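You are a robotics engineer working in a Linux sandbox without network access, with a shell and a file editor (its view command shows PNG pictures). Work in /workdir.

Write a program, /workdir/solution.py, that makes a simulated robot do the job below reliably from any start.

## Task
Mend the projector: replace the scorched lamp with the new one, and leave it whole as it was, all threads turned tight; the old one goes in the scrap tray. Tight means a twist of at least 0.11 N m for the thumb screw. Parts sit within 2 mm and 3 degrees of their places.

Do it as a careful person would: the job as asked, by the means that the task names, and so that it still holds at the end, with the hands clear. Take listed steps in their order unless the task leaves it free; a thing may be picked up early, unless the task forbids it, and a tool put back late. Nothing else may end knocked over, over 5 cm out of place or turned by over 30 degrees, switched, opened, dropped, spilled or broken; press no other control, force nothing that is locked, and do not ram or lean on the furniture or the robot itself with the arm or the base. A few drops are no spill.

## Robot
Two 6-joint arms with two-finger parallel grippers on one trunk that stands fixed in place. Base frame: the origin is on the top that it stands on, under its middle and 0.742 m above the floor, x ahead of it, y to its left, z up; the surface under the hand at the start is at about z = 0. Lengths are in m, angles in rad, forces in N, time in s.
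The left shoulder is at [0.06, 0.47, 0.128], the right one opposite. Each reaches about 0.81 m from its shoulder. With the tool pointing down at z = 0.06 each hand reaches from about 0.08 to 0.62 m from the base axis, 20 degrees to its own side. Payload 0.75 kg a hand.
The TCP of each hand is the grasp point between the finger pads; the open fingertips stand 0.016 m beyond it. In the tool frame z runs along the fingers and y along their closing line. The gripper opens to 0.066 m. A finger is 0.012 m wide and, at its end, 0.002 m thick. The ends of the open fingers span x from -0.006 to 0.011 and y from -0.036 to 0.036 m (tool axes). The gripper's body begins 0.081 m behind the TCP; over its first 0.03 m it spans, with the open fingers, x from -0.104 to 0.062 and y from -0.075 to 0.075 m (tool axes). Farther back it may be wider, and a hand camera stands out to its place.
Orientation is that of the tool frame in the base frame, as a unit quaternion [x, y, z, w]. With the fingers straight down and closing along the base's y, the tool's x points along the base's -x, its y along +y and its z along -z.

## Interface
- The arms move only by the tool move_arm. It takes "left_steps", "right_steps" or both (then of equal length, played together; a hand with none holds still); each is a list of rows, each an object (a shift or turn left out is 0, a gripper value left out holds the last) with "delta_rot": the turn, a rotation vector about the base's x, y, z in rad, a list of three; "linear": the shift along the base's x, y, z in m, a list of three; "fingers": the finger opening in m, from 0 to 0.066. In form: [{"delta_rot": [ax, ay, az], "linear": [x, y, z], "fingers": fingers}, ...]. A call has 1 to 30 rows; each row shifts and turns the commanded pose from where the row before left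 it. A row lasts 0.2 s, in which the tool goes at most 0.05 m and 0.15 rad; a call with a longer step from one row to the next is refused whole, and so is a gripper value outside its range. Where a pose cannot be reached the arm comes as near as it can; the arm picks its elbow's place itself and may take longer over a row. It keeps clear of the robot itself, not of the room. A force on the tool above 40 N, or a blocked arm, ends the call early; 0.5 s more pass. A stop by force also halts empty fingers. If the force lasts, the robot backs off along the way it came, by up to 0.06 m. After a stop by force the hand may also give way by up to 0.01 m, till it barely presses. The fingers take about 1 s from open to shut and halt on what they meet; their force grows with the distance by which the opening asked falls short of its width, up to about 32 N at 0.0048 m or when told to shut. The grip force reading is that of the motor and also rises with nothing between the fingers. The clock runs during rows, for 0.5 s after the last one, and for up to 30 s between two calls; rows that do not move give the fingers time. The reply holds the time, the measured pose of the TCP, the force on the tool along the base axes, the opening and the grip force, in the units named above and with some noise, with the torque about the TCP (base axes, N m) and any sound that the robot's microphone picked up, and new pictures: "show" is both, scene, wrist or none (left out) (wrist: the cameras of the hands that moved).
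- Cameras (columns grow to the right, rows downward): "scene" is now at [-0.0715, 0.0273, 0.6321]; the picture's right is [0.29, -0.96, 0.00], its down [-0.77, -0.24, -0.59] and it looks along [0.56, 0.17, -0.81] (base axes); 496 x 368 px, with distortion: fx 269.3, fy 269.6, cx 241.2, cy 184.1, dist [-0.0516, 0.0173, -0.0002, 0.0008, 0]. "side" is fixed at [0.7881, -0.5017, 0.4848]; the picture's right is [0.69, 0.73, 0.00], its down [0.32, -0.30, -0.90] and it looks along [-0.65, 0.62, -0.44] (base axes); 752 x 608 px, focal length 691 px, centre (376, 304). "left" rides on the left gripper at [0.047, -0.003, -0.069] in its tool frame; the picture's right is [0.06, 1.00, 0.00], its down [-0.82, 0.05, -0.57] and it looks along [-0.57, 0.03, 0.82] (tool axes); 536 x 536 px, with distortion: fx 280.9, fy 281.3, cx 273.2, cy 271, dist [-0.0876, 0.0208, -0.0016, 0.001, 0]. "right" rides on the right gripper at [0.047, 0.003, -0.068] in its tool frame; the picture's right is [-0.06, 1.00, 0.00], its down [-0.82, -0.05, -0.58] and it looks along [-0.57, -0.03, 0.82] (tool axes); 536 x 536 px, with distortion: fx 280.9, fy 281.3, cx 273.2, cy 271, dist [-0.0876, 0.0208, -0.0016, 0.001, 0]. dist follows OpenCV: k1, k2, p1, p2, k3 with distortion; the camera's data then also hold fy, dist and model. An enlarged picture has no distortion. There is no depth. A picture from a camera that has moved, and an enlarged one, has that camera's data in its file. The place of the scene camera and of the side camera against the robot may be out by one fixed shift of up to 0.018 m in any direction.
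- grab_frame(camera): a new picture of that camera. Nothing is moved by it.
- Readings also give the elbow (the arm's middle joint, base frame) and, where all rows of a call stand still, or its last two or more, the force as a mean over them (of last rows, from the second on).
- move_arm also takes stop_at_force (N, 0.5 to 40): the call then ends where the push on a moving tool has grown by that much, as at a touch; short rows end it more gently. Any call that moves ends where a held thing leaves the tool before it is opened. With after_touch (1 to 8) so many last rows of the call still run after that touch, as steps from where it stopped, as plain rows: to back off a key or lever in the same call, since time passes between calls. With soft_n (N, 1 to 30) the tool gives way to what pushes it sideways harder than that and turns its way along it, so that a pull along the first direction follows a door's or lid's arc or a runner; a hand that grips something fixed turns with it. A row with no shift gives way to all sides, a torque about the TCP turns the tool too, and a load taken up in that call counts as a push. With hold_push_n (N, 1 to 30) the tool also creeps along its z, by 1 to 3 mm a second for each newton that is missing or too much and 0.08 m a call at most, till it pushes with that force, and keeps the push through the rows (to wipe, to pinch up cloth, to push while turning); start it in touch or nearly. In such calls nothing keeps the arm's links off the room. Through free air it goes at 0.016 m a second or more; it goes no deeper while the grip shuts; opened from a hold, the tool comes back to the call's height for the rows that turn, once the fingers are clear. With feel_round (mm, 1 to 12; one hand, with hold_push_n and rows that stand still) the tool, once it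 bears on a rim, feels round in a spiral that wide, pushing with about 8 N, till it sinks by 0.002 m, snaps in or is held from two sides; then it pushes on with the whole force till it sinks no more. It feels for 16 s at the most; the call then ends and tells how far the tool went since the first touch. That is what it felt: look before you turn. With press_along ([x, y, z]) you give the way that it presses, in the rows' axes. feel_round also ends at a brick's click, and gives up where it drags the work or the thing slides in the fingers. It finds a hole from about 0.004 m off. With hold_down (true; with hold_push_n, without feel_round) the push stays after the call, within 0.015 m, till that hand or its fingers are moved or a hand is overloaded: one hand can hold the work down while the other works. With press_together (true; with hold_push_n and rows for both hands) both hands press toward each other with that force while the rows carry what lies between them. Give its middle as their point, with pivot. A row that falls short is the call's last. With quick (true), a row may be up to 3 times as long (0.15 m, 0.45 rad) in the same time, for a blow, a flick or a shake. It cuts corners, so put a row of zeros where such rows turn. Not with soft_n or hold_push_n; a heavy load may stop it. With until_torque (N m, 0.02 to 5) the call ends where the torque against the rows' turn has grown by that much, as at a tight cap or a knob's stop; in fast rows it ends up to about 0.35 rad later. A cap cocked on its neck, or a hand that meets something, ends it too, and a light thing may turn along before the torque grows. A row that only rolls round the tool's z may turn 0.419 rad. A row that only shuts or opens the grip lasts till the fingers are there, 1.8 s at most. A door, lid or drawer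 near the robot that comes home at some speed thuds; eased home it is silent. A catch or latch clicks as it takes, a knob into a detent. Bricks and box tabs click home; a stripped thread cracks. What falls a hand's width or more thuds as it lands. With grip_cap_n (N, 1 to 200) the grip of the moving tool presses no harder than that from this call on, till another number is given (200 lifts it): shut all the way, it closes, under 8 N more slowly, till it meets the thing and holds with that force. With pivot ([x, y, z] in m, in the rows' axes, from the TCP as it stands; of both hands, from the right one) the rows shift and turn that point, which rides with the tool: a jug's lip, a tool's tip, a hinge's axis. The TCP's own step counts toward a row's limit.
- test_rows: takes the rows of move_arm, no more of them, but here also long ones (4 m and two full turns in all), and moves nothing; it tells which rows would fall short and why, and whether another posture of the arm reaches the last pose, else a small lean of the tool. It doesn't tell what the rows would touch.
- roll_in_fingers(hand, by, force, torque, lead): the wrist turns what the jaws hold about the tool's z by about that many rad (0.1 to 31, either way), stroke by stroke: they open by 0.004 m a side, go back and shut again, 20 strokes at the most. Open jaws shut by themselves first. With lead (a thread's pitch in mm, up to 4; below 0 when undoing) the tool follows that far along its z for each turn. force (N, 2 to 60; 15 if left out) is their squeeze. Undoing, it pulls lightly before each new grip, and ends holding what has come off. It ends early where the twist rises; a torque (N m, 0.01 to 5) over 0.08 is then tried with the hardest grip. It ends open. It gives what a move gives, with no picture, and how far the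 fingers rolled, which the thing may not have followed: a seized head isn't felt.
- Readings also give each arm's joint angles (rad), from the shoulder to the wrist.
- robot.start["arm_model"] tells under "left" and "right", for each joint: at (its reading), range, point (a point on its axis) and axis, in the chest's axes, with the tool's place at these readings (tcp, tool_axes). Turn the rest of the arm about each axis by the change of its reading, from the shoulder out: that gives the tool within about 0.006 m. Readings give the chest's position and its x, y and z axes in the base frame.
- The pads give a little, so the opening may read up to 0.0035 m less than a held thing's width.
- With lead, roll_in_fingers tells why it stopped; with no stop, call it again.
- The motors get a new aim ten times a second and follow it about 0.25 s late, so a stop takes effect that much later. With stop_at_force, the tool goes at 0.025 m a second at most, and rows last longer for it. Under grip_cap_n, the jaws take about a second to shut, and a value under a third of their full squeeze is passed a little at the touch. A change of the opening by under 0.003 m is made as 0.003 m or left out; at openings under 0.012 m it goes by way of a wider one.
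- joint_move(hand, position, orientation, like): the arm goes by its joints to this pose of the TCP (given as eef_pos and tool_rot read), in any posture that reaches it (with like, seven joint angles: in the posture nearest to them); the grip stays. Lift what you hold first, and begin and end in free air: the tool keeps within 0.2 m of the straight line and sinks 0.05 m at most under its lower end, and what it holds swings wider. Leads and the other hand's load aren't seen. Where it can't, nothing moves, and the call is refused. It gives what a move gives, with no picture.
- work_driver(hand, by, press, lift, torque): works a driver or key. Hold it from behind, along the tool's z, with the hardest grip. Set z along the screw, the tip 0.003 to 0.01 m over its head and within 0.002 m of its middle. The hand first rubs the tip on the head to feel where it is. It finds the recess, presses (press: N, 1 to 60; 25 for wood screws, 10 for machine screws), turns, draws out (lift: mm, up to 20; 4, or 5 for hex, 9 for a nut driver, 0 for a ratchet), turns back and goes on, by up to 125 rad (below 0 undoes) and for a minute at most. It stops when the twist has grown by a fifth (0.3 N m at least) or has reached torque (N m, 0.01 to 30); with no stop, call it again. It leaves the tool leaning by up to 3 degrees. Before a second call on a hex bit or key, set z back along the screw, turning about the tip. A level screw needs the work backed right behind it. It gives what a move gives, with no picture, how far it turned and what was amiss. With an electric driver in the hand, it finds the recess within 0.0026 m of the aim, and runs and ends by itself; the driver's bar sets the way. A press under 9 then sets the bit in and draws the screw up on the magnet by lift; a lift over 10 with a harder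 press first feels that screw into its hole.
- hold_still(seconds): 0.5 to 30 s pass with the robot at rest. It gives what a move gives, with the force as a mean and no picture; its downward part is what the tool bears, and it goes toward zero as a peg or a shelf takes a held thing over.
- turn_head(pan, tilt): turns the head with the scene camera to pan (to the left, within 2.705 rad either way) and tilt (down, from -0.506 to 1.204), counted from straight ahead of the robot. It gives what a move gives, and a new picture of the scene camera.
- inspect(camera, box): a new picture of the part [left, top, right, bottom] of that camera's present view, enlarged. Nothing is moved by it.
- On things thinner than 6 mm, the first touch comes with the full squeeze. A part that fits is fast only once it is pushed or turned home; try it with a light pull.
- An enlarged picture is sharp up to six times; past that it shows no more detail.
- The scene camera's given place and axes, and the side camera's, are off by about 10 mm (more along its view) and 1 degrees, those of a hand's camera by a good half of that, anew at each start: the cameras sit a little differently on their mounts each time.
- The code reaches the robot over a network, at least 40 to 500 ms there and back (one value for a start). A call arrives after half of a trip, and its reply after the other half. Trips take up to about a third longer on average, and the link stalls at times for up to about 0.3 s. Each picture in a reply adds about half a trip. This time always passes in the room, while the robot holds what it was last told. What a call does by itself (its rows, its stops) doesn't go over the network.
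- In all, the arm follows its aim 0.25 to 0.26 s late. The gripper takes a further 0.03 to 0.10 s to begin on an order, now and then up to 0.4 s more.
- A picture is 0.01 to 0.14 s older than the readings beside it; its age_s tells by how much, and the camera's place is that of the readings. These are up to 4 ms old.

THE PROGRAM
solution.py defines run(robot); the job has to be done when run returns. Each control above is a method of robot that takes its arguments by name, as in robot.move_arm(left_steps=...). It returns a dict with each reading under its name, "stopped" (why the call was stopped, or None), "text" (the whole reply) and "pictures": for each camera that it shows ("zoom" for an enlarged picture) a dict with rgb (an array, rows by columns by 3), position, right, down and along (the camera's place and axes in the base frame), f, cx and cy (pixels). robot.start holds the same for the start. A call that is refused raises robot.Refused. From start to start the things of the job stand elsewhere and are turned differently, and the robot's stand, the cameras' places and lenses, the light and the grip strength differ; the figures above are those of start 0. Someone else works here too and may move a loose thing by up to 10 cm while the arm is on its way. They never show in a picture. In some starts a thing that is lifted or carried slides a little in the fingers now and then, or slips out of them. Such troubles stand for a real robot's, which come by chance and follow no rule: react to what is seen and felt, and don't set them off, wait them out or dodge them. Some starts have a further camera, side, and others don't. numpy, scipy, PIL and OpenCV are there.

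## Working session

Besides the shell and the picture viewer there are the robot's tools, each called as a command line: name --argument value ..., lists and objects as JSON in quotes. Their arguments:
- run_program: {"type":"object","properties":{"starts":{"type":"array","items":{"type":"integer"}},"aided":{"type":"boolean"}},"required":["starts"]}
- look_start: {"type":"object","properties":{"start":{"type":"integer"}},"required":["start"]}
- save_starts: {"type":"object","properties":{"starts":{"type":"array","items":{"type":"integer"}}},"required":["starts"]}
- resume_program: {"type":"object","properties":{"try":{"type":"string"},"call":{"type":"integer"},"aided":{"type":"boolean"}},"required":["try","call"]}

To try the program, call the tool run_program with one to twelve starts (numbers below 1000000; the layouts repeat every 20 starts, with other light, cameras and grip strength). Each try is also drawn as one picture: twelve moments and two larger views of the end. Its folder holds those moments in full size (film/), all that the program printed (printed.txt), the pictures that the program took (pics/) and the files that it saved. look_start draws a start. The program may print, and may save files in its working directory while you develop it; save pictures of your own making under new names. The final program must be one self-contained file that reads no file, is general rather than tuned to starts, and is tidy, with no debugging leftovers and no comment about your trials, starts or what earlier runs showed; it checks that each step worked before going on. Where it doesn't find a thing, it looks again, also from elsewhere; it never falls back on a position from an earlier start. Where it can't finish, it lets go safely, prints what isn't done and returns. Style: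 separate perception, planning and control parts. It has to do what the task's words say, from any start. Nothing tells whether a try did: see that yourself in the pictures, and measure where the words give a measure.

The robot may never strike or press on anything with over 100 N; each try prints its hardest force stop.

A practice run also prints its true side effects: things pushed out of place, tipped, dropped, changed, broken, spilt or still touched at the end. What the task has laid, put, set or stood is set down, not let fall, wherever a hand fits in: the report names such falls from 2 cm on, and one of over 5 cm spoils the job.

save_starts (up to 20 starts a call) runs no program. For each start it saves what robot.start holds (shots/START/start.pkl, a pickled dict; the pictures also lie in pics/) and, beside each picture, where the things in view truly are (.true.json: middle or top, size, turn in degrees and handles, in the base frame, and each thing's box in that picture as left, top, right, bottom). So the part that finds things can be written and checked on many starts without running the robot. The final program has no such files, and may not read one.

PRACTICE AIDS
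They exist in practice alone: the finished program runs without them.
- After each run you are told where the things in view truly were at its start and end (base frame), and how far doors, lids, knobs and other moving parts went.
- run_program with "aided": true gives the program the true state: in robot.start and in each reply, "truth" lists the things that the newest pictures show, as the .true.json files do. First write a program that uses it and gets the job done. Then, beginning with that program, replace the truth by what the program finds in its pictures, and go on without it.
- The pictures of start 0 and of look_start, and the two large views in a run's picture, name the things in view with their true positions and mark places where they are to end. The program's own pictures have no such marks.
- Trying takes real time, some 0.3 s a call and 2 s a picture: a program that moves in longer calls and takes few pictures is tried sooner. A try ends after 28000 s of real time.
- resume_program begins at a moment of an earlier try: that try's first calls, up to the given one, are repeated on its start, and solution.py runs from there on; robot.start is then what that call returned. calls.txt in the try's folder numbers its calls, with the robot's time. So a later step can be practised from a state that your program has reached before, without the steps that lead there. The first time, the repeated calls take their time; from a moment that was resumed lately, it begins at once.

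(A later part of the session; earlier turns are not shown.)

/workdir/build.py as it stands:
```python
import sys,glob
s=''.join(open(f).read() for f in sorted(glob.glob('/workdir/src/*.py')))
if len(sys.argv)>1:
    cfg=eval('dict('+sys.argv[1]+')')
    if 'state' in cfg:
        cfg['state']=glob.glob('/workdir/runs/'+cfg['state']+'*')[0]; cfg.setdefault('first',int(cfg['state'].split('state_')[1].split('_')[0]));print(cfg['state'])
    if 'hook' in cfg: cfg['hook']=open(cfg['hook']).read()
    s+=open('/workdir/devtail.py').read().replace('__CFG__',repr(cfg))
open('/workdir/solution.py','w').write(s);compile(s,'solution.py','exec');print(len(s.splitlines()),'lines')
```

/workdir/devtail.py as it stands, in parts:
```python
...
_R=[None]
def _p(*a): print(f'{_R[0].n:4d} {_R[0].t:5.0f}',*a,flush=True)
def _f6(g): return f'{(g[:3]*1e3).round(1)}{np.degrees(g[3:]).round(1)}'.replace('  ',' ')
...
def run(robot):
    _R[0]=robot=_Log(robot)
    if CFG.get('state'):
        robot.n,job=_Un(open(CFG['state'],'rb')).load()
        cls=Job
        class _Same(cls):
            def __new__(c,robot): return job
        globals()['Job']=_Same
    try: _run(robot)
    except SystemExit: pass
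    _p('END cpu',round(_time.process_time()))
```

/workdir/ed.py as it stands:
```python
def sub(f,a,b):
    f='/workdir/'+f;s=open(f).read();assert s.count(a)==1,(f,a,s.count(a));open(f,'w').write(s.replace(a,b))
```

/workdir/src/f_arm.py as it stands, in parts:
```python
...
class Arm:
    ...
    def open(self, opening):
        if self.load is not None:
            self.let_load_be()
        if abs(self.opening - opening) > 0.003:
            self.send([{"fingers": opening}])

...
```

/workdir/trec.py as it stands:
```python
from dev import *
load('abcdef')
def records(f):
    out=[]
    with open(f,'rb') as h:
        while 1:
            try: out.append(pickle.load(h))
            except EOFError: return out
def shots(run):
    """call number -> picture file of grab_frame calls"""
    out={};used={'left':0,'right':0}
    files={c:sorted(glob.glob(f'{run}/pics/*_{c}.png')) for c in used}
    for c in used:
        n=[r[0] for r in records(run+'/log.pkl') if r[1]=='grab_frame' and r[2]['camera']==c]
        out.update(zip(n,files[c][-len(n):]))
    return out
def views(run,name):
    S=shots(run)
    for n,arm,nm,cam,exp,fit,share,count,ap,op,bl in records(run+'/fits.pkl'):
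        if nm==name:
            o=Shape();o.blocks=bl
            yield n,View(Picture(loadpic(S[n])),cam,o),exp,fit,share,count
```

```bash
cd /workdir && cat tlog.py; python3 tlog.py runs/025_start21 37 48; python3 tlog.py runs/025_start21 76 80; tail -n +150 runs/025_start22/printed.txt | head -120
```

```text
from trec import *
run,a,b=sys.argv[1],int(sys.argv[2]),int(sys.argv[3])
np.set_printoptions(precision=1,suppress=True,linewidth=200)
for n,k,arg,r in records(glob.glob('runs/'+run+'*')[0]+'/log.pkl'):
    if a<=n<=b:
        if k!='move_arm': print(n,k,arg);continue
        h='left' if 'left_steps' in arg else 'right';rows=arg[h+'_steps']
        lin=sum(np.array(x.get('linear',[0,0,0.])) for x in rows);rot=sum(np.array(x.get('delta_rot',[0,0,0.])) for x in rows)
        R=Rotation.from_quat(r[h+'_tool_rot']).as_matrix()
        print(n,h[0],len(rows),lin*1e3,np.degrees(rot),[x['fingers'] for x in rows if 'fingers' in x],{x:y for x,y in arg.items() if 'steps' not in x},'->',np.array(r[h+'_eef_pos'])*1e3,'z',np.degrees(R[:2,2]),r[h+'_grip_width'],r[h+'_wrist_force'],r.get('stopped') or '',r.get('heard') or '')
 337   526   aim 16 2.3
 339   528   spot l new lamp True 0.67/136 d [-0.  0.2 -0.2][ 1.8 -0.3 -0.3] dq [-0.1  0.2  0.4 -0.  -0.2 -1.8] 
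 341   531   spot l new lamp True 0.84/162 d [ 0. -0.2 0.1][-1.6 0.3 0.2] dq [-0.1  0.2  0.4 -0.  -0.2 -1.8] 
 343   535   push -4.0 True moved [-0.3 0.4 -1.4][ 0.3 0.2 -0. ] F [0.2, -1.9, 0.9] 0.0114
 344   536   push -8.0 True moved [ 0.1 0. -1.9][ 0.1 -0.1 -0.1] F [0.9, -3.1, 2.5] 0.0114
 345   537   push -12.0 True moved [-0. -0.1 -0.5][ 0.3 -0.1 -0.1] F [0.6, -1.8, 7.6] 0.0114
 346   538    ! move_arm {'heard': 'snap'}
 346   538   push -16.0 True moved [ 0.3 -0.3 -1. ][ 0.1 -0.1 0. ] F [2.4, -5.6, 9.8] 0.0114
 350   542   spot l new lamp True 0.60/143 d [ 0.4 -1.  0.2][-1.  0.7 0.4] dq [-0.   0.2  0.3  0.  -0.2 -1.8] local [ 0.2 -0.1 -25.4][-0.6 0.6 0.3]
 350   542 STEP 7 put the cover back
 351   545   travel l [0.174 0.216 0.232] miss [ 0.3  7.4 13.2] 3s
 352   545   spot l cover True 0.97/376 d [-0. -0.1 -0.4][ 0. -0.1 0. ] dq [-0.   0.2  0.3  0.  -0.2 -1.8] local [-45.3 167.6  4.6][ 0.1  0.1 -45. ]
 352   545   spot screw 1 1.00/28 [ 0.1 -0.4 0. ][ 0.3 -0.2 0. ]
 352   545   spot screw -1 1.00/30 [ 0.9 -0.2 0.4][ 0.4 0.1 -0. ]
 352   545  pick cover 0.012 lean 8 [176.2 215.2 111.5][ 0.  0.1 -44.8]
 353   550   travel l [0.188 0.226 0.178] miss [ 1.6  0.1 16.8] 5s
 354   550   spot l projector True 1.00/50 d [-0.6 2.6 2.8][-0.2 0.1 0.3] dq [ 0.1  0.2  0.5 -0.1 -0.3 -1.6] 
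 354   550   spot l cover True 0.97/283 d [ 1.5 -1.9 -2.6][ 0.1 -0.6 -0.1] dq [ 0.1  0.2  0.5 -0.1 -0.3 -1.6] local [-43.9 165.6  2. ][ 0.4 -0.4 -45.1]
 357   552   spot l cover True 0.97/267 d [ 0.1 -0.  0. ][ 0. -0.1 -0. ] dq [ 0.1  0.2  0.5 -0.1 -0.3 -1.6] local [-43.8 165.6  2. ][ 0.4 -0.5 -45.1]
 359   553   spot l projector False 0.09/4 d [-7.  6.1 6.4][-0.2 0.  4.3] dq [ 0.1  0.2  0.5 -0.1 -0.3 -1.6] 
 359   553   spot l cover True 0.96/215 d [-0.5 0.2 0.2][-0.2 0.2 -0. ] dq [ 0.1  0.2  0.5 -0.1 -0.3 -1.6] local [-44.3 165.8  2.2][ 0.2 -0.4 -45.1]
 364   558   settle 5 [0.5 0.7 6. ]
 365   559   closed 0.012 0.0111
 367   564   travel l [0.221 0.061 0.152] miss [ 1.5  6.2 17.1] 3s
 368   564   spot l cover True 0.99/145 d [0.2 0.1 0. ][ 0.1 0.3 -0.2] dq [ 0.1  0.2  0.5 -0.1 -0.3 -1.6] 
 368   564   spot l projector True 0.97/97 d [-0.7 -3.2 -1.7][ 0.2 0.2 -0.1] dq [ 0.1  0.1  0.5 -0.2 -0.3 -1.6] 
 370   566   spot l cover True 0.98/144 d [-0. 0. -0.][ 0.1 0. -0. ] dq [ 0.1  0.1  0.5 -0.2 -0.3 -1.6] 
 373   568   spot l cover True 0.99/144 d [ 0. -0.  0.1][-0.1 -0.1 0. ] dq [ 0.1  0.1  0.5 -0.2 -0.3 -1.6] 
 375   569   spot l cover True 0.99/143 d [0. 0. 0.][-0.1 -0.  0. ] dq [ 0.1  0.1  0.5 -0.2 -0.3 -1.6] 
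 375   569   aim 8 0.6
 377   570   spot l cover True 0.98/143 d [-0.  0. -0.1][ 0.2 0.1 -0. ] dq [ 0.1  0.1  0.5 -0.2 -0.3 -1.6] 
 377   570   spot screw 1 0.90/19 [-0.1 -0.3 0.1][ 0.2 0.2 -0. ]
 377   570   spot screw -1 0.54/14 [ 0.9 -0.1 0.4][-0.2 0.3 -0. ]
 382   580   travel l [0.219 0.048 0.226] miss [0.8 2.1 8. ] 2s
 383   580   spot l cover True 0.99/394 d [ 0.  0.2 -0.4][-0. -1.2 0.3] dq [ 0.2  0.1  0.5 -0.3 -0.5 -1.5] local [-0.4 0.1 -1.1][-0.3 -0.9 0.2]
 383   580 STEP 8 tighten the left screw
 385   583   travel l [0.221 0.046 0.226] miss [ 1.   0.3 11.9] 2s
 386   583   spot l cover True 1.00/390 d [0. 0. 0.][ 0. 0. -0.] dq [ 0.2  0.1  0.5 -0.3 -0.5 -1.5] local [-0.4 0.2 -1. ][-0.3 -0.9 0.1]
 386   583   spot screw 1 0.84/21 [0.8 0.2 3.9][0.4 0. 0. ]
 387   586   travel l [0.221 0.101 0.158] miss [1.2 0.8 6.4] 3s
 389   588   screw 1 25.12
 403   605   screw 1 24.78
 414   621   screw 1 24.05
 424   636   screw 1 23.3
 434   650   screw 1 22.58
 444   664   screw 1 21.97
 448   668   settle 4 [1.  0.5 6.9]
 456   681   screw 1 21.23
 463   690    ! move_arm {'stopped': 'stopped in row 12 (left hand): the torque grew by the amount asked; the commanded pose is now the measured one'}
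 463   690   roll 5.69 False -0.044
 467   695   screw 1 20.77
 472   700   roll 0.05 True 0.06
 473   701   roll 0.05 True 0.056
 474   702   roll 0.05 True 0.101
 475   702   roll 0.05 True 0.111
 476   703   roll 0.05 True 0.141
 477   704   roll 0.05 True 0.176
 478   705   roll 0.05 True 0.168
 479   706   roll 0.05 True 0.202
 480   706   roll -0.03 True -0.039
 482   708 STEP 9 tighten the right screw
 483   713   travel l [0.33 0.47 0.25] miss [ 1.5  4.4 41.8] 5s
 485   720   travel r [0.212 0.024 0.222] miss [ 0.7 10.3 18.1] 6s
 486   720   spot r projector True 0.93/371 d [5.3 1.4 1.6][-0.1 0.3 0.1] dq [-0.6 -0.1 -0.1  1.4 -1.   3.8] 
 486   720   spot r cover True 1.00/399 d [ 0.3 -0.2 -0.3][0.3 0.3 0.2] dq [-0.6 -0.1 -0.1  1.4 -1.   3.8] local [-0.1 -0. -1.3][ 0.1 -0.5 0.4]
 486   720   spot screw -1 0.97/26 [ 0.3 -0.  3.9][-0.5 0.5 0. ]
 487   722   travel r [ 0.225 -0.005  0.158] miss [0.6 2.5 5.2] 2s
 489   724   screw -1 25.67
 502   741   screw -1 25.12
 513   756   screw -1 24.34
 524   772   screw -1 23.71
 528   776   settle 4 [ 0.8  0.6 10.6]
 536   788   screw -1 22.98
 540   792   settle 4 [1.  0.9 1.7]
 548   804   screw -1 22.27
 553   809   settle 5 [0.6 0.2 5.8]
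 561   822   screw -1 21.53
 565   826   settle 4 [0.4 0.4 7.2]
 569   833    ! move_arm {'stopped': 'stopped in row 13 (right hand): the torque grew by the amount asked; the commanded pose is now the measured one'}
 569   833   roll 5.69 False -0.092
 573   838   screw -1 21.25
 578   843   settle 5 [0.5 0.2 1.5]
 581   846   roll 0.05 True 0.105
 582   847   roll 0.05 True 0.11
 583   848   roll 0.05 True 0.118
 584   848   roll 0.05 True 0.209
 585   849   roll -0.03 True 0.034
 587   852 STEP 10 take the hands clear
 589   861   travel r [ 0.33 -0.47  0.25] miss [ 2.   9.7 51.5] 9s
The projector is mended.
 589   861 END cpu 32Traceback (most recent call last):
  File "/workdir/tlog.py", line 4, in <module>
    for n,k,arg,r in records(glob.glob('runs/'+run+'*')[0]+'/log.pkl'):
                             ~~~~~~~~~~~~~~~~~~~~~~~~~~^^^
IndexError: list index out of range
Traceback (most recent call last):
  File "/workdir/tlog.py", line 4, in <module>
    for n,k,arg,r in records(glob.glob('runs/'+run+'*')[0]+'/log.pkl'):
                             ~~~~~~~~~~~~~~~~~~~~~~~~~~^^^
IndexError: list index out of range
```

```bash
cd /workdir; python3 tlog.py 025_start21 37 48; python3 tlog.py 025_start21 76 80; sed -n 95,150p runs/025_start22/printed.txt
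```

```text
37 grab_frame {'camera': 'left'}
38 l 3 [  4.8   3.2 -20.3] [-0.   1.8 -0. ] [] {} -> [286.8 515.2  57.1] z [25.9 16. ] 0.0599 [-0.8, -1.9, 3.7]  
39 grab_frame {'camera': 'left'}
40 l 3 [ 10.    3.2 -15.1] [-0.3 -0.4 -0.3] [] {} -> [296.5 518.6  42.8] z [26.1 15.9] 0.0599 [0.5, -1.4, 2.4]  
41 l 2 [ 0.6  0.  -0.7] [-0.2 -0.2 -0.1] [] {} -> [297.8 518.8  42.4] z [26.5 15.6] 0.0599 [1.8, -2.6, 3.1]  
42 l 2 [-1.5 -0.2 -0.5] [ 0.7  0.7 -0.7] [] {} -> [295.8 518.6  40.6] z [26.2 15.4] 0.0599 [0.1, -1.7, 1.1]  
43 l 2 [ 6.8 -0.2  5.6] [-0.4 -1.4  1.3] [] {} -> [299.  519.1  42.9] z [26.4 15.8] 0.0599 [-3.4, 1.1, -2.2]  
44 l 2 [-4.6 -1.7  0.2] [-0.1 -0.3 -1.1] [] {} -> [298.  517.9  45.3] z [27.  15.7] 0.0599 [5.3, 0.7, -2.1]  
45 l 2 [-3.   2.  -8.3] [0.1 2.  0.3] [] {} -> [293.9 519.   37.5] z [25.7 15.5] 0.0599 [-1.5, 0.8, 0.6]  
46 l 2 [ 9.8 -0.7 13.6] [ 0.  -2.7  0.6] [] {} -> [300.3 518.7  46. ] z [27. 16.] 0.0599 [0.2, 1.6, -4.1]  
47 l 1 [0. 0. 0.] [0. 0. 0.] [0.066] {} -> [300.8 518.2  46.8] z [26.8 16.2] 0.0661 [0.4, 2.6, -2.8]  
48 l 4 [-16.9  -6.1  31.9] [ 0.7 -0.2  0.5] [] {} -> [284.3 513.2  78.2] z [27.  16.6] 0.0661 [1.9, 0.8, -3.9]  
76 l 2 [-7.4 -0.9 -6.1] [ 0.3  1.4 -0.2] [] {} -> [287.6 515.3  60.3] z [26.1 16.4] 0.0599 [1.5, -0.2, 2.6]  
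77 grab_frame {'camera': 'left'}
78 l 3 [ 10.    3.1 -17.9] [-1.  -0.5 -0.3] [] {} -> [297.2 518.   43.1] z [26.4 15.4] 0.0599 [-0.5, -1.2, 3.2]  
79 l 2 [-0.1  0.6 -0.9] [ 0.3  0.1 -0.1] [] {} -> [297.6 518.4  41. ] z [26.4 15.6] 0.0599 [0.1, 0.7, 1.7]  
80 l 1 [0. 0. 0.] [0. 0. 0.] [0.0] {'grip_cap_n': 200} -> [297.2 518.4  40.6] z [26.4 15.6] 0.0414 [0.8, 0.4, 2.1]  
 263   412   settle 4 [0.8 1.8 7.6]
 266   415   touch True [ 0.1 -1.6 0.3][-0.7 -0.3 0.1]
 269   423   travel l [0.175 0.216 0.231] miss [ 1.7  1.2 23.9] 4s
 270   423   spot l projector True 0.91/282 d [ 2.5 0.2 -0.6][-0.2 -0.3 -0.2] dq [ 0.1  0.1  0.4 -0.  -0.4 -1.6] 
 270   423   spot l cover True 0.97/362 d [-1.7 -1.3 1.6][ 0.8 0.5 -0.1] dq [ 0.1  0.1  0.4 -0.  -0.4 -1.6] local [-45.3 167.7  5. ][ 0.  0.2 -45. ]
 270   423 STEP 5 put the old lamp in the tray
 271   428   travel l [0.33 0.47 0.25] miss [1.  0.2 8.2] 5s
 272   429   detect tray True [ 245.6 -221.4  0. ][ 0. -0. -1.8] 0.5s
 273   435   travel r [0.214 0.022 0.217] miss [ 4.   6.4 12.3] 6s
 274   435   spot r projector True 0.92/427 d [ 4.3 -0.1 0.8][-0.4 0.6 0.7] dq [-0.8 -0.5  0.6  1.2 -1.2  3.4] 
 274   435   spot r old lamp True 0.73/214 d [ 0.3 -0.5 -1.2][ 0.6 -1.4 0.2] dq [-0.8 -0.5  0.6  1.2 -1.2  3.4] local [ 0.3 -0.5 -26.2][ 0.6 -1.4 0.2]
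 274   435  pick old lamp 0.012 lean 16 [227.2 46.2 81.2][ 0.3 -1.3 0.8]
 276   439   travel r [0.226 0.034 0.146] miss [ 1.6  1.3 10.7] 2s
 277   439   spot r projector True 0.77/160 d [-0.4 -1. -1.2][-0. -1.  0.2] dq [-0.6 -0.5  0.5  1.4 -1.1  3.8] 
 277   439   spot r old lamp True 0.60/141 d [-0.2 -0.  1.2][ 0.4 0.9 -0.4] dq [-0.6 -0.5  0.5  1.4 -1.1  3.8] local [ 0.1 -0.5 -25. ][ 0.9 -0.6 -0.3]
 279   440   spot r projector True 0.76/153 d [ 0.1 -0.1 0. ][-0.1 -0.1 -0.1] dq [-0.6 -0.5  0.5  1.4 -1.1  3.8] 
 279   440   spot r old lamp True 0.64/145 d [0. 0.1 0.1][0.2 0.6 0.1] dq [-0.6 -0.5  0.5  1.4 -1.1  3.8] local [ 0.2 -0.4 -24.9][ 1.1 0. -0.2]
 282   443   spot r projector True 0.73/106 d [ 0. -0.2 -0.2][ 0.1 -0.1 -0.2] dq [-0.6 -0.5  0.5  1.4 -1.1  3.8] 
 282   443   spot r old lamp True 0.66/126 d [-0.2 -0.1 -0. ][ 0. -0.1 0.2] dq [-0.6 -0.5  0.5  1.4 -1.1  3.8] local [ -0.  -0.4 -24.9][ 1.1 -0.  0.1]
 289   451   settle 7 [1.1 3.  8.1]
 290   452   closed 0.012 0.0114
 291   453   push 4.0 True moved [0. 0.1 0. ][-0. 0. 0.] F [1.8, 3.3, -2.6] 0.0114
 292   454    ! move_arm {'heard': 'pop'}
 292   454   push 8.0 True moved [0.3 0.8 2.5][ 0.5 0.2 -0. ] F [-0.7, -1.9, -6.9] 0.0114
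 293   455   push 12.0 True moved [0.4 0.1 1.5][0.2 0. 0. ] F [-0.7, -1.9, -8.2] 0.0114
 295   465   travel r [ 0.246 -0.22   0.129] miss [ 1.5  6.4 11.5] 5s
 296   465   spot r old lamp True 0.83/186 d [-0.1 0.2 -0.4][-1.9 0.1 0. ] dq [-0.6 -0.5  0.5  1.4 -1.1  3.8] 
 296   465   spot r tray True 1.00/48 d [-1.6 8.9 -2. ][-0.1 0.1 1.8] dq [-0.6 -0.1 -0.1  1.4 -0.9  3.7] 
 299   469   touch True [-0.3 1.3 1.5][ 0.6 -0.2 -0.2]
 302   472   spot r old lamp True 0.80/276 d [ 0.3 -0.4 0.9][-0.7 -0.8 -0.2] dq [-0.6 -0.1 -0.1  1.4 -0.9  3.7] 
 302   472 STEP 6 put the new lamp in
 303   477   travel r [ 0.33 -0.47  0.25] miss [ 2.   1.  15.9] 5s
 304   479   travel l [0.391 0.564 0.176] miss [ 0.2  1.7 10.4] 3s
 305   479   mount l 1.0 [ 0. -0.2 -0.3][-0.1 0.1 -0.1]
 305   479   spot l new lamp True 0.86/306 d [-0.4 0.8 0.1][-0.3 0.4 0.4] dq [ 0.1  0.1  0.3  0.  -0.4 -1.6] 
 305   479  pick new lamp 0.012 lean 16 [390.3 564.4 55.7][  0.3  0.8 -118.4]
 307   489   travel l [0.401 0.558 0.12 ] miss [ 2.5  1.  34.5] 9s
 308   489   spot l new lamp True 0.89/300 d [ 0.7 -0.9 -0.5][-0.5 -0.7 -0.2] dq [ 0.   0.1  0.3  0.  -0.3 -1.7] 
 310   490   spot l new lamp True 0.86/265 d [ 0.1 0.1 -0.3][-0.  0.1 0. ] dq [ 0.   0.1  0.3  0.  -0.3 -1.7] 
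 312   491   spot l new lamp True 0.88/246 d [-0.3 -0.1 -0.1][-0. -0.1 -0.1] dq [-0.   0.1  0.3  0.  -0.2 -1.8] 
 317   496   settle 5 [0.2 0.  6.7]
 318   497   closed 0.012 0.0114
 321   514   travel l [0.223 0.047 0.2  ] miss [ 1.8  5.4 48.7] 17s
 322   514   spot l new lamp True 0.81/186 d [-0.1 -0. -0. ][ 0.8 -0.5 0. ] dq [-0.   0.1  0.3  0.  -0.2 -1.8] 
 322   514   spot l projector True 0.91/168 d [-3.5 0.9 1.3][0.3 1.1 0.1] dq [-0.2  0.2  0.4 -0.1 -0.3 -2. ] 
 324   515   spot l new lamp True 0.70/143 d [-0.  0.2 -0.1][ 1.4 -0.3 -0.3] dq [-0.2  0.2  0.4 -0.1 -0.3 -2. ] 
 327   518   spot l new lamp True 0.78/179 d [ 0. -0.2 0. ][-1.4 0.3 0.2] dq [-0.2  0.2  0.4 -0.1 -0.3 -2. ] 
 327   518   spot l projector True 0.78/151 d [-0.1 1. -0.2][-0.3 -0.4 -0.2] dq [-0.1  0.2  0.4 -0.  -0.2 -1.8] 
 329   520   spot l new lamp True 0.64/148 d [-0.1 0.3 -0.3][ 2.4 -0.1 -0.4] dq [-0.1  0.2  0.4 -0.  -0.2 -1.8] 
 332   522   spot l new lamp True 0.68/155 d [ 0. -0.1 0.2][-1.1 -0.1 0.1] dq [-0.1  0.2  0.4 -0.  -0.2 -1.8] 
 332   522   spot l projector True 0.78/153 d [-0.2 1.1 -0.1][-0.2 -0.2 -0.1] dq [-0.1  0.2  0.4 -0.  -0.2 -1.8] 
 334   523   spot l new lamp True 0.76/173 d [ 0. -0.1 0.1][-1.1 0.2 0.2] dq [-0.1  0.2  0.4 -0.  -0.2 -1.8] 
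 334   523   spot l projector True 0.78/152 d [ 0. -0.2 -0.1][-0.1 -0.  0.1] dq [-0.1  0.2  0.4 -0.  -0.2 -1.8] 
 337   526   spot l new lamp True 0.74/169 d [ 0. -0.1 0.1][-0.7 -0.  0.3] dq [-0.1  0.2  0.4 -0.  -0.2 -1.8] 
 337   526   spot l projector True 0.79/155 d [ 0.2 0.2 -0. ][-0. -0. -0.] dq [-0.1  0.2  0.4 -0.  -0.2 -1.8] 
 337   526   aim 16 2.3
```

```bash
cd /workdir && python3 - <<'E'
from ed import sub
import re
s=open('devtail.py').read()
s=s.replace("""def _p(*a): print(f'{_R[0].n:4d} {_R[0].t:5.0f}',*a,flush=True)""","""import builtins as _b
def _p(*a): _b.print(f'{_R[0].n:4d} {_R[0].t:5.0f}',*a,file=open('dev.txt','a'),flush=True)
def print(*a): _b.print(f'[{_R[0].n}]',*a,flush=True);_p('>>>',*a)""")
s=s.replace("""    except SystemExit: pass
    _p('END cpu',round(_time.process_time()))""","""    except SystemExit: pass
    print('END t',round(_R[0].t),'cpu',round(_time.process_time()))""")
open('devtail.py','w').write(s)
E
python3 build.py "halt=0"
```

```text
1983 lines
```

run_program --starts '[23,24,25]'

```text
start 23: the program ran to its end; ended at 962 s after 599 calls; force stops 0; side effects: none; picture: runs/029_start23/film.png
truly, at the start (base frame, m): lamp cover middle [0.221, -0.002, 0.115], turned -90.0 degrees; new lamp middle [0.271, 0.329, 0.03], turned 171.0 degrees; thumb screw middle [0.221, 0.054, 0.113], turned -90.0 degrees; thumb screw middle [0.221, -0.058, 0.113], turned -90.0 degrees; scrap tray top [0.24, -0.26, 0.004], turned -90.0 degrees; white projector middle [0.251, 0.05, 0.054], turned -90.0 degrees; scrap tray middle [0.24, -0.26, 0.014], turned -90.0 degrees; leaflet middle [0.513, 0.073, 0.133], turned -93.0 degrees
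truly, at the end (base frame, m): lamp cover middle [0.221, -0.004, 0.115], turned -90.0 degrees; new lamp middle [0.22, -0.003, 0.065], turned -90.0 degrees; thumb screw middle [0.22, 0.053, 0.113], turned -22.0 degrees; thumb screw middle [0.22, -0.059, 0.112], turned -70.0 degrees; scorched lamp middle [0.241, -0.275, 0.043], turned -89.0 degrees; scrap tray top [0.24, -0.26, 0.004], turned -90.0 degrees; scrap tray middle [0.24, -0.26, 0.014], turned -90.0 degrees; coiled network cable middle [0.61, -0.47, 0.01], turned -50.0 degrees; slide clicker middle [0.63, 0.63, 0.009], turned -65.0 degrees
[370] tighten the left screw: the left hand does not get to its place
[561] tighten the right screw: a finger catches beside the screw
[599] The projector is mended.
[599] END t 962 cpu 38

start 24: the program ran to its end; ended at 812 s after 407 calls; force stops 0; side effects: none; picture: runs/029_start24/film.png
truly, at the start (base frame, m): lamp cover middle [0.271, -0.052, 0.115], turned -90.0 degrees; new lamp middle [0.211, 0.266, 0.03], turned 37.0 degrees; thumb screw middle [0.271, 0.004, 0.113], turned -90.0 degrees; thumb screw middle [0.271, -0.108, 0.113], turned -90.0 degrees; scrap tray top [0.29, -0.31, 0.004], turned -90.0 degrees; white projector middle [0.3, 0.0, 0.054], turned -90.0 degrees; scrap tray middle [0.29, -0.31, 0.014], turned -90.0 degrees; leaflet middle [0.551, 0.055, 0.133], turned -96.0 degrees
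truly, at the end (base frame, m): lamp cover middle [0.227, 0.118, 0.12], turned -135.0 degrees; new lamp middle [0.348, 0.301, 0.039], turned -107.0 degrees; thumb screw middle [0.267, 0.157, 0.117], turned -45.0 degrees; thumb screw middle [0.187, 0.079, 0.117], turned -50.0 degrees; scorched lamp middle [0.291, -0.316, 0.043], turned -90.0 degrees; scrap tray top [0.29, -0.31, 0.004], turned -90.0 degrees; scrap tray middle [0.29, -0.31, 0.014], turned -90.0 degrees; coiled network cable middle [0.66, -0.52, 0.01], turned -50.0 degrees; slide clicker middle [0.68, 0.58, 0.009], turned -65.0 degrees
[293] put the new lamp in: the new lamp is not where it should be
[309] put the new lamp in: the new lamp is not where it should be
[340] put the new lamp in: the new lamp is not where it should be
[367] put the new lamp in: the new lamp is not where it should be
[398] put the new lamp in: the new lamp catches in the bay
[407] Not done: put the new lamp in; put the cover back; tighten the left screw; tighten the right screw; take the hands clear
[407] END t 812 cpu 38

start 25: the program ran to its end; ended at 826 s after 421 calls; force stops 0; side effects: none; picture: runs/029_start25/film.png
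truly, at the start (base frame, m): lamp cover middle [0.221, -0.052, 0.115], turned -90.0 degrees; new lamp middle [0.351, 0.255, 0.03], turned 22.0 degrees; thumb screw middle [0.221, 0.004, 0.113], turned -90.0 degrees; thumb screw middle [0.221, -0.108, 0.113], turned -90.0 degrees; scrap tray top [0.24, -0.31, 0.004], turned -90.0 degrees; white projector middle [0.25, 0.0, 0.054], turned -90.0 degrees; leaflet middle [0.543, -0.054, 0.133], turned -93.0 degrees; scrap tray middle [0.24, -0.31, 0.014], turned -90.0 degrees
truly, at the end (base frame, m): lamp cover middle [0.182, 0.116, 0.12], turned -136.0 degrees; new lamp middle [0.303, 0.325, 0.039], turned 90.0 degrees; thumb screw middle [0.222, 0.154, 0.117], turned -50.0 degrees; thumb screw middle [0.142, 0.076, 0.117], turned -69.0 degrees; scorched lamp middle [0.242, -0.31, 0.043], turned -90.0 degrees; scrap tray top [0.24, -0.31, 0.004], turned -90.0 degrees; scrap tray middle [0.24, -0.31, 0.014], turned -90.0 degrees; coiled network cable middle [0.61, -0.52, 0.01], turned -50.0 degrees; slide clicker middle [0.63, 0.58, 0.009], turned -65.0 degrees
[45] stand the new lamp up: the left hand does not get to its place
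[308] put the new lamp in: the new lamp is not where it should be
[331] put the new lamp in: the new lamp is not where it should be
[359] put the new lamp in: the new lamp is not where it should be
[385] put the new lamp in: the new lamp is not where it should be
[411] put the new lamp in: the new lamp is not where it should be
[421] Not done: put the new lamp in; put the cover back; tighten the left screw; tighten the right screw; take the hands clear
[421] END t 826 cpu 42
```

```bash
cd /workdir && awk '$1>=275 && $1<=345' runs/029_start24/dev.txt | cut -c1-170; ls runs/029_start24/fit_0[23]*
```

```text
 277   552   spot r old lamp True 0.81/251 d [ 0.1 -1.6 0.2][-0.9 0. -0.3] dq [ 1.6  0.7 -0.5 -2.8 -1.1 -0.7] 
 277   552 STEP 6 put the new lamp in
 278   558   travel r [ 0.33 -0.47  0.25] miss [ 3.4  3.6 18. ] 6s sag [ -1.  -8.   7.  -1. -20.  -6.]
 279   561   travel l [0.31  0.33  0.176] miss [ 1.9  0.5 10.5] 3s sag [  9.  -1.   1. -12. -20.  12.]
 280   561   spot l new lamp True 0.53/171 d [-0.9 -1.8 0.4][-0.4 1.8 0.3] dq [ 0.7  0.4 -0.3 -2.9 -1.4 -0.8] 
 280   561  pick new lamp 0.012 lean 17 [309.2 328.5 56.7][ -0.2  1.1 -89. ]
 282   572   travel l [0.322 0.328 0.121] miss [ 1.4  0.  21.5] 11s sag [ -2.  -9.  12.   5. -27.  -5.]
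 283   572   spot l new lamp True 0.53/168 d [ 0.3 -0.3 -1.9][-0.5 -1.2 0.1] dq [ 0.7  0.5 -0.3 -2.9 -1.4 -0.9] 
 285   574   spot l new lamp True 0.49/150 d [-0.1 0.1 0.1][ 0. -0.1 -0.1] dq [ 0.7  0.5 -0.3 -2.9 -1.4 -0.9] 
 287   577   spot l new lamp True 0.47/135 d [-0.2 0.  0.1][-0.  0.1 -0.1] dq [ 0.7  0.5 -0.4 -2.8 -1.3 -0.9] 
 290   582   closed 0.012 0.0114
 292   591   travel l [ 0.268 -0.05   0.2  ] miss [ 4.  14.  26.7] 9s sag [  1. -34.  20.  -3. -30.  -8.]
 293   591   spot l new lamp False 0.45/98 d [ 0.3 -0.5 0.3][0.1 0.3 0.1] dq [ 0.7  0.5 -0.4 -2.8 -1.3 -0.9] 
 293   591   spot l projector True 0.98/178 d [ 9.7 -0.8 1. ][0.2 0.3 0. ] dq [ 0.7  0.5 -0.4 -2.9 -1.3 -0.9] 
 293   591 >>> put the new lamp in: the new lamp is not where it should be
 294   599   travel l [0.355 0.3   0.097] miss [ 4.4  5.7 18.2] 8s sag [  6.  -6.   7.   3. -32.  -1.]
 295   599   spot l new lamp True 0.52/115 d [ 0.2 -0.4 0.3][0. 0.3 0. ] dq [ 0.7  0.5 -0.4 -2.9 -1.3 -0.9] 
 299   606   touch True [-0.4 -0.3 -0.4][ 0.  0.3 -0. ]
 301   610 STEP 6 put the new lamp in
 302   614   travel l [0.354 0.3   0.176] miss [ 2.3  2.4 10.7] 4s sag [  6.  -6.   4.  -4. -18.  -2.]
 303   614   spot l new lamp True 0.54/183 d [ 0.8 -0.7 0.6][ 0.5 -1.  0.3] dq [ 0.6  0.5 -0.4 -2.8 -1.3 -1. ] 
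 303   614  pick new lamp 0.012 lean 16 [354.5 299.  56.1][ 0.4 -0.7 0.3]
 304   620   travel l [0.354 0.311 0.121] miss [1.4 1.5 7.3] 6s sag [  8.  -1.   5.  -4. -27.   5.]
 305   620   spot l new lamp True 0.46/147 d [-0.5 0.5 -0.2][-0.4 0.4 -0. ] dq [ 0.7  0.5 -0.4 -2.8 -1.3 -0.9] 
 307   622   spot l new lamp True 0.46/137 d [-0.  0.1 -0.4][-0.1 -0.1 0. ] dq [ 0.7  0.5 -0.4 -2.8 -1.3 -0.9] 
 309   624   spot l new lamp False 0.45/130 d [-0.2 -0.1 0.2][ 0. -0. -0.1] dq [ 0.7  0.5 -0.4 -2.8 -1.3 -0.9] 
 309   624 >>> put the new lamp in: the new lamp is not where it should be
 311   628 STEP 6 put the new lamp in
 312   633   travel l [0.354 0.3   0.175] miss [ 1.4  1.6 15.7] 4s sag [  8.  -3.   0.  -5. -13.   5.]
 313   633   spot l new lamp True 0.55/184 d [ 0.4 -1.  0.7][ 0.4 -0.3 -0. ] dq [ 0.6  0.5 -0.4 -2.7 -1.2 -1. ] 
 313   633  pick new lamp 0.012 lean 16 [353.7 298.6 55.9][ 0.3 -0.6 0.3]
 315   640   travel l [0.353 0.31  0.121] miss [ 0.6  1.7 10.2] 4s sag [  6.  -3.   8.  -0. -27.  -6.]
 316   640   spot l new lamp True 0.45/145 d [-0.2 0.9 -0.4][-0.4 0.5 -0. ] dq [ 0.6  0.5 -0.4 -2.7 -1.2 -1. ] 
 318   642   spot l new lamp True 0.47/140 d [-0.1 0.1 -0.1][-0. -0.1 0. ] dq [ 0.6  0.5 -0.4 -2.7 -1.2 -1. ] 
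 320   644   spot l new lamp True 0.46/133 d [-0.1 -0.1 -0.2][ 0. -0.1 -0.2] dq [ 0.6  0.5 -0.4 -2.7 -1.2 -1. ] 
 327   655   settle 7 [1.4 1.1 6.5]
 328   656   closed 0.012 0.0114
 329   663   travel l [ 0.277 -0.052  0.199] miss [4.5 7.2 9.7] 7s sag [ -1. -26.  27.  -2. -34.  -7.]
 330   663   spot l new lamp True 0.48/107 d [-1.2 0.1 0.1][-2.3 -0.7 0.2] dq [ 0.6  0.5 -0.4 -2.7 -1.2 -1. ] 
 332   666   spot l new lamp True 0.57/125 d [-0. -0. -0.4][ 2.9 0.1 -0.1] dq [ 0.6  0.5 -0.4 -2.8 -1.3 -1. ] 
 335   669   spot l new lamp True 0.47/106 d [-0. -0.3 0.3][-2.5 0.1 -0. ] dq [ 0.6  0.5 -0.4 -2.8 -1.3 -1. ] 
 335   669   spot l projector True 0.78/133 d [ 0.3 1.6 -0. ][-0.6 -0. -0.7] dq [ 0.6  0.5 -0.4 -2.8 -1.3 -1. ] 
 337   672   spot l new lamp True 0.55/125 d [ 0.  0.4 -0.3][ 2.3 -0.  0.2] dq [ 0.6  0.5 -0.4 -2.8 -1.3 -1. ] 
 340   675   spot l new lamp False 0.43/99 d [-0.1 -0.1 0.1][-0.2 0.3 -0.3] dq [ 0.6  0.5 -0.4 -2.8 -1.3 -1. ] 
 340   675 >>> put the new lamp in: the new lamp is not where it should be
 341   683   travel l [0.355 0.299 0.096] miss [ 6.3  5.4 17.5] 8s sag [  6.  -2.  -0.  -0. -29.   1.]
 342   683   spot l new lamp True 0.52/118 d [-0.1 -0.  0.2][-0.4 0.4 -0.4] dq [ 0.6  0.5 -0.4 -2.8 -1.3 -1. ] 
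runs/029_start24/fit_0239_projector.jpg
runs/029_start24/fit_0251_oldlamp.jpg
runs/029_start24/fit_0254_oldlamp.jpg
runs/029_start24/fit_0256_oldlamp.jpg
runs/029_start24/fit_0260_oldlamp.jpg
runs/029_start24/fit_0280_newlamp.jpg
runs/029_start24/fit_0283_newlamp.jpg
runs/029_start24/fit_0285_newlamp.jpg
runs/029_start24/fit_0287_newlamp.jpg
runs/029_start24/fit_0293_newlamp.jpg
runs/029_start24/fit_0295_newlamp.jpg
runs/029_start24/fit_0303_newlamp.jpg
runs/029_start24/fit_0305_newlamp.jpg
runs/029_start24/fit_0307_newlamp.jpg
runs/029_start24/fit_0309_newlamp.jpg
runs/029_start24/fit_0313_newlamp.jpg
runs/029_start24/fit_0316_newlamp.jpg
runs/029_start24/fit_0318_newlamp.jpg
runs/029_start24/fit_0320_newlamp.jpg
runs/029_start24/fit_0330_newlamp.jpg
runs/029_start24/fit_0332_newlamp.jpg
runs/029_start24/fit_0335_newlamp.jpg
runs/029_start24/fit_0337_newlamp.jpg
runs/029_start24/fit_0340_newlamp.jpg
runs/029_start24/fit_0342_newlamp.jpg
runs/029_start24/fit_0351_newlamp.jpg
runs/029_start24/fit_0353_newlamp.jpg
runs/029_start24/fit_0355_newlamp.jpg
runs/029_start24/fit_0357_newlamp.jpg
runs/029_start24/fit_0367_newlamp.jpg
runs/029_start24/fit_0369_newlamp.jpg
runs/029_start24/fit_0377_newlamp.jpg
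runs/029_start24/fit_0379_newlamp.jpg
runs/029_start24/fit_0381_newlamp.jpg
runs/029_start24/fit_0383_newlamp.jpg
runs/029_start24/fit_0393_newlamp.jpg
runs/029_start24/fit_0395_newlamp.jpg
runs/029_start24/fit_0397_newlamp.jpg
```

```bash
cd /workdir && awk '$1>=290 && $1<=335' runs/029_start25/dev.txt | cut -c1-170; python3 tlog.py 029_start25 33 46;  python3 tlog.py 029_start23 360 371; python3 tlog.py 029_start23 550 562
```

```text
 291   576   spot l new lamp True 0.51/157 d [-0.1 -0.1 0. ][ 0.1 0. -0. ] dq [-0.2  0.4 -0.  -0.8  0.5 -0.7] 
 293   578   spot l new lamp True 0.47/140 d [-0.4 0.  0.1][ 0.2 -0. -0.1] dq [-0.3  0.4 -0.1 -0.7  0.6 -0.8] 
 296   583   closed 0.012 0.0113
 297   591   travel l [ 0.219 -0.049  0.201] miss [ 1.3  9.2 16.3] 8s sag [ -4. -16.   5.   8. -24.  -9.]
 298   591   spot l new lamp True 0.53/127 d [ 0.1 -0.2 0.6][ 0.7 -1.1 -0. ] dq [-0.3  0.4 -0.1 -0.7  0.6 -0.8] 
 298   591   spot l projector True 0.95/197 d [ 4.7 -3.4 1.5][0.4 0.1 0.1] dq [-0.2  0.5 -0.1 -0.7  0.6 -0.7] 
 300   593   spot l new lamp True 0.49/115 d [-0. -0.1 0. ][ 0.3 -0. -0.2] dq [-0.2  0.5 -0.1 -0.7  0.6 -0.7] 
 303   596   spot l new lamp True 0.46/115 d [-0.  4.4 -0.3][-2.2 0.5 0.6] dq [-0.2  0.5 -0.1 -0.7  0.6 -0.7] 
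 305   598   spot l new lamp True 0.49/119 d [-0.1 0.2 -0.7][ 2.8 0.4 -0.5] dq [-0.2  0.5 -0.1 -0.7  0.6 -0.7] 
 308   602   spot l new lamp False 0.41/99 d [ 0. -0.4 0.5][-2.7 -0.2 0.3] dq [-0.2  0.5 -0.1 -0.7  0.6 -0.7] 
 308   602 >>> put the new lamp in: the new lamp is not where it should be
 309   610   travel l [0.303 0.326 0.098] miss [ 4.   5.4 22.5] 8s sag [  8.   2.   5.   6. -26.  -8.]
 310   610   spot l new lamp True 0.51/118 d [-0. -4.7 0.5][-1.9 0.1 -0.1] dq [-0.2  0.5 -0.1 -0.7  0.6 -0.7] 
 314   616   touch True [ 1. -0.3 -1.1][ 0.  0.1 -0.5]
 316   620 STEP 6 put the new lamp in
 317   624   travel l [0.303 0.33  0.175] miss [ 3.9  2.7 15.2] 4s sag [  3. -11.  18.  -0. -31.  -2.]
 318   624   spot l new lamp True 0.58/196 d [ 0.5 -1.  0.9][ 0.8 -1.2 0.1] dq [-0.3  0.5 -0.1 -0.5  0.6 -0.8] 
 318   624  pick new lamp 0.012 lean 15 [303.5 328.2 55.7][ 0.8 -1. -0.4]
 319   629   travel l [0.303 0.34  0.121] miss [ 1.5  3.1 17. ] 5s sag [  3.   9.  11.   3. -27.  -8.]
 320   629   spot l new lamp True 0.50/167 d [-0.3 1.4 -0.6][-0.5 0.6 -0.1] dq [-0.2  0.5 -0.2 -0.5  0.7 -0.7] 
 322   632   spot l new lamp True 0.49/152 d [ 0.4 -0. -0.2][-0.1 -0.1 -0.1] dq [-0.2  0.5 -0.2 -0.5  0.7 -0.7] 
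 324   634   spot l new lamp True 0.49/148 d [-0.6 -0.1 -0.1][-0.2 0.1 -0. ] dq [-0.2  0.5 -0.2 -0.5  0.7 -0.7] 
 328   640   settle 4 [0.5 1.3 7.9]
 329   641   closed 0.012 0.0113
 330   648   travel l [ 0.223 -0.053  0.199] miss [ 5.   6.5 14.4] 7s sag [  2. -23.  26.  -2. -35.  -1.]
 331   648   spot l new lamp False 0.44/109 d [-0.8 -0. -0.1][ 0.1 -0.1 -0.1] dq [-0.2  0.5 -0.2 -0.5  0.7 -0.7] 
 331   648   spot l projector True 0.80/162 d [-0.7 -0.4 -0. ][ 0.  0.1 -0.1] dq [-0.2  0.5 -0.2 -0.5  0.7 -0.7] 
 331   648 >>> put the new lamp in: the new lamp is not where it should be
 332   655   travel l [0.302 0.329 0.096] miss [ 5.4  0.3 10.7] 7s sag [  8.   0.   5.   1. -28.   2.]
 333   655   spot l new lamp True 0.55/134 d [-0.8 0. -0. ][-0.1 -0.1 -0.1] dq [-0.2  0.5 -0.2 -0.5  0.7 -0.7] 
33 l 2 [0. 0. 0.] [0. 0. 0.] [] {} -> [299.9 265.1  75.4] z [-1.1 28.4] 0.0599 [-4.2, 5.2, 0.2]  
34 grab_frame {'camera': 'left'}
35 l 2 [ 0.8  3.4 -3.9] [-1.9 -1.3  0.4] [] {} -> [302.  265.6  67.2] z [-0.2 27.3] 0.0599 [5.3, -6.7, -1.5]  
36 grab_frame {'camera': 'left'}
37 l 3 [ -1.7   8.  -12. ] [ 0.  -0.2 -0.7] [] {} -> [300.  273.3  55.9] z [ 0.4 27.1] 0.0599 [4.5, -5.2, -1.4]  
38 grab_frame {'camera': 'left'}
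39 l 3 [ -0.9  11.5 -24.7] [1.  1.1 0.1] [] {} -> [299.6 283.6  38.2] z [ 0.1 27. ] 0.0599 [1.1, -0.9, 2.3]  
40 l 2 [ 3.5 -3.   2.4] [-0.1 -0.4  0.4] [] {} -> [300.5 284.6  37.4] z [-0.2 27.4] 0.0599 [-4.5, 5.2, 0.1]  
41 l 2 [ 1.3 -5.4  6.4] [-1.7 -1.3 -0.4] [] {} -> [301.3 282.8  37.7] z [ 0.2 27. ] 0.0599 [0.6, 1.0, -3.5]  
42 l 2 [-2.2  1.3  0.4] [0.4 0.5 0.3] [] {} -> [301.3 282.6  38.3] z [ 0.3 27. ] 0.0599 [1.5, -1.0, -3.5]  
43 l 2 [-2.1  2.2 -7.3] [ 1.1  1.2 -0.3] [] {} -> [299.  283.   36.8] z [-0.4 27.3] 0.0599 [-2.8, 5.1, 0.1]  
44 l 2 [3.  1.4 5.7] [-1.  -1.3 -0.3] [] {} -> [301.5 283.3  37.7] z [ 0.3 27.4] 0.0599 [3.2, -5.0, -2.6]  
45 l 2 [-1.9 -0.6 -0.3] [-0.5 -0.   1.2] [] {} -> [301.  281.4  38.3] z [ 0.1 26.5] 0.0599 [4.8, -6.1, -1.5]  
46 l 1 [0. 0. 0.] [0. 0. 0.] [0.066] {} -> [301.1 281.4  38.3] z [ 0.1 26.5] 0.0661 [3.3, -4.1, -3.1]  
360 grab_frame {'camera': 'left'}
361 l 3 [ -3.3  -3.9 -13.3] [-1.3  0.8  0.1] [] {} -> [223.8  49.8 159.8] z [ 0.3 -1. ] 0.0522 [1.1, -0.2, 4.3]  
362 l 2 [-1.2  2.6  7.6] [-0.6 -0.9 -1.1] [] {} -> [223.2  51.1 155.2] z [ 0.3 -0.5] 0.0522 [4.2, -10.5, 0.8]  
363 grab_frame {'camera': 'left'}
364 l 3 [  0.   -0.2 -29.7] [1.1 0.4 0.6] [] {} -> [221.5  49.9 137.9] z [ 0.6 -0.6] 0.0522 [-0.3, -1.4, 3.1]  
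365 l 2 [2.4 2.2 7.3] [-1.3 -0.   0.1] [] {} -> [223.8  52.5 133.4] z [ 0.3 -0.6] 0.0522 [4.1, -10.0, 0.3]  
366 l 2 [-1.2 -3.1  6.2] [-0.2 -0.5 -0.5] [] {} -> [222.8  52.4 136.5] z [ 0.4 -0.4] 0.0522 [0.9, -2.9, -2.4]  
367 l 2 [ -1.5   0.3 -14.7] [1.1 0.9 0.1] [] {} -> [221.6  51.3 134.1] z [ 0.5 -0.7] 0.0522 [1.9, -3.2, 3.4]  
368 l 2 [ 4.2 -0.8  5.4] [-0.2 -0.1  0.9] [] {} -> [224.4  52.4 137.2] z [ 0.5 -0.7] 0.0522 [-3.4, 8.2, -2.3]  
369 l 2 [-3.  -3.2 -1.8] [-0.3 -0.1 -1.1] [] {} -> [223.5  50.6 137.2] z [ 0.4 -1. ] 0.0522 [-1.6, 5.5, -0.3]  
370 l 2 [-0.8  4.7 -6.1] [ 1.2 -0.  -0.2] [] {} -> [221.2  52.  134.3] z [ 0.5 -0.5] 0.0522 [0.9, -1.2, 1.8]  
371 l 1 [0. 0. 0.] [0. 0. 0.] [0.060200000000000004] {} -> [221.2  52.  134.3] z [ 0.5 -0.5] 0.0598 [0.4, 0.4, 2.1]  
550 r 2 [1.  1.8 7.1] [ 1.3 -0.4  0.2] [] {} -> [220.9 -54.8 135. ] z [2.9 0.7] 0.0206 [3.6, 7.8, 4.2]  
551 r 1 [0. 0. 0.] [0. 0. 0.] [0.036] {} -> [220.4 -54.5 135. ] z [2.8 0.7] 0.0353 [0.9, 3.1, 0.0]  
552 r 14 [0. 0. 0.] [-17.6 -12.3 325.9] [] {'until_torque': 0.15} -> [220.1 -55.4 135.7] z [2.6 0.4] 0.0353 [0.0, 0.7, -0.7]  
553 grab_frame {'camera': 'right'}
554 r 2 [ 0.5  2.9 -2.8] [-0.2 -0.3 -0.7] [] {} -> [220.6 -55.1 135.8] z [2.9 0.3] 0.0353 [-3.2, -8.3, -0.6]  
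555 r 2 [-0.4 -2.8  2.8] [0.  0.1 0. ] [] {} -> [220.5 -55.2 135.7] z [2.9 0.3] 0.0353 [-2.0, -4.6, -2.3]  
556 r 1 [0. 0. 0.] [0. 0. 0.] [0.0] {'grip_cap_n': 15} -> [220.2 -55.5 136.1] z [2.7 0.2] 0.0206 [0.3, 1.6, 1.3]  
557 r 3 [-1.2 -2.5 -8.4] [-1.3  0.7 -0. ] [] {} -> [220.2 -55.5 136.2] z [2.8 0.2] 0.0203 [1.2, 0.1, 7.2]  
558 r 14 [0. 0. 0.] [  14.7    3.6 -325.3] [] {'until_torque': 0.12} -> [210.6 -46.6 134.6] z [2.3 1.6] 0.0101 [-1.0, 3.8, 4.6] stopped in row 14 (right hand): the torque grew by the amount asked; the commanded pose is now the measured one 
559 r 2 [2.  3.4 2.3] [ 1.6 -0.3 -0.1] [] {} -> [211.6 -42.2 134.7] z [2.7 3. ] 0.0 [1.1, 7.5, 2.6]  
560 r 1 [0. 0. 0.] [0. 0. 0.] [0.036] {} -> [217.1 -43.2 135. ] z [3.  3.1] 0.036 [2.0, 5.2, 0.4]  
561 r 12 [0. 0. 0.] [-12.9 -15.9 280.6] [] {'until_torque': 0.15} -> [201.9 -46.  134.5] z [0.4 2.2] 0.036 [-1.0, -1.9, -0.1] stopped in row 5 (right hand): the torque grew by the amount asked; the commanded pose is now the measured one 
562 r 2 [1.6 4.1 0.2] [ 1.2 -0.3 -0.1] [] {} -> [202.6 -44.2 134.6] z [0.8 2.6] 0.0367 [-1.3, -5.1, 2.5]  
```

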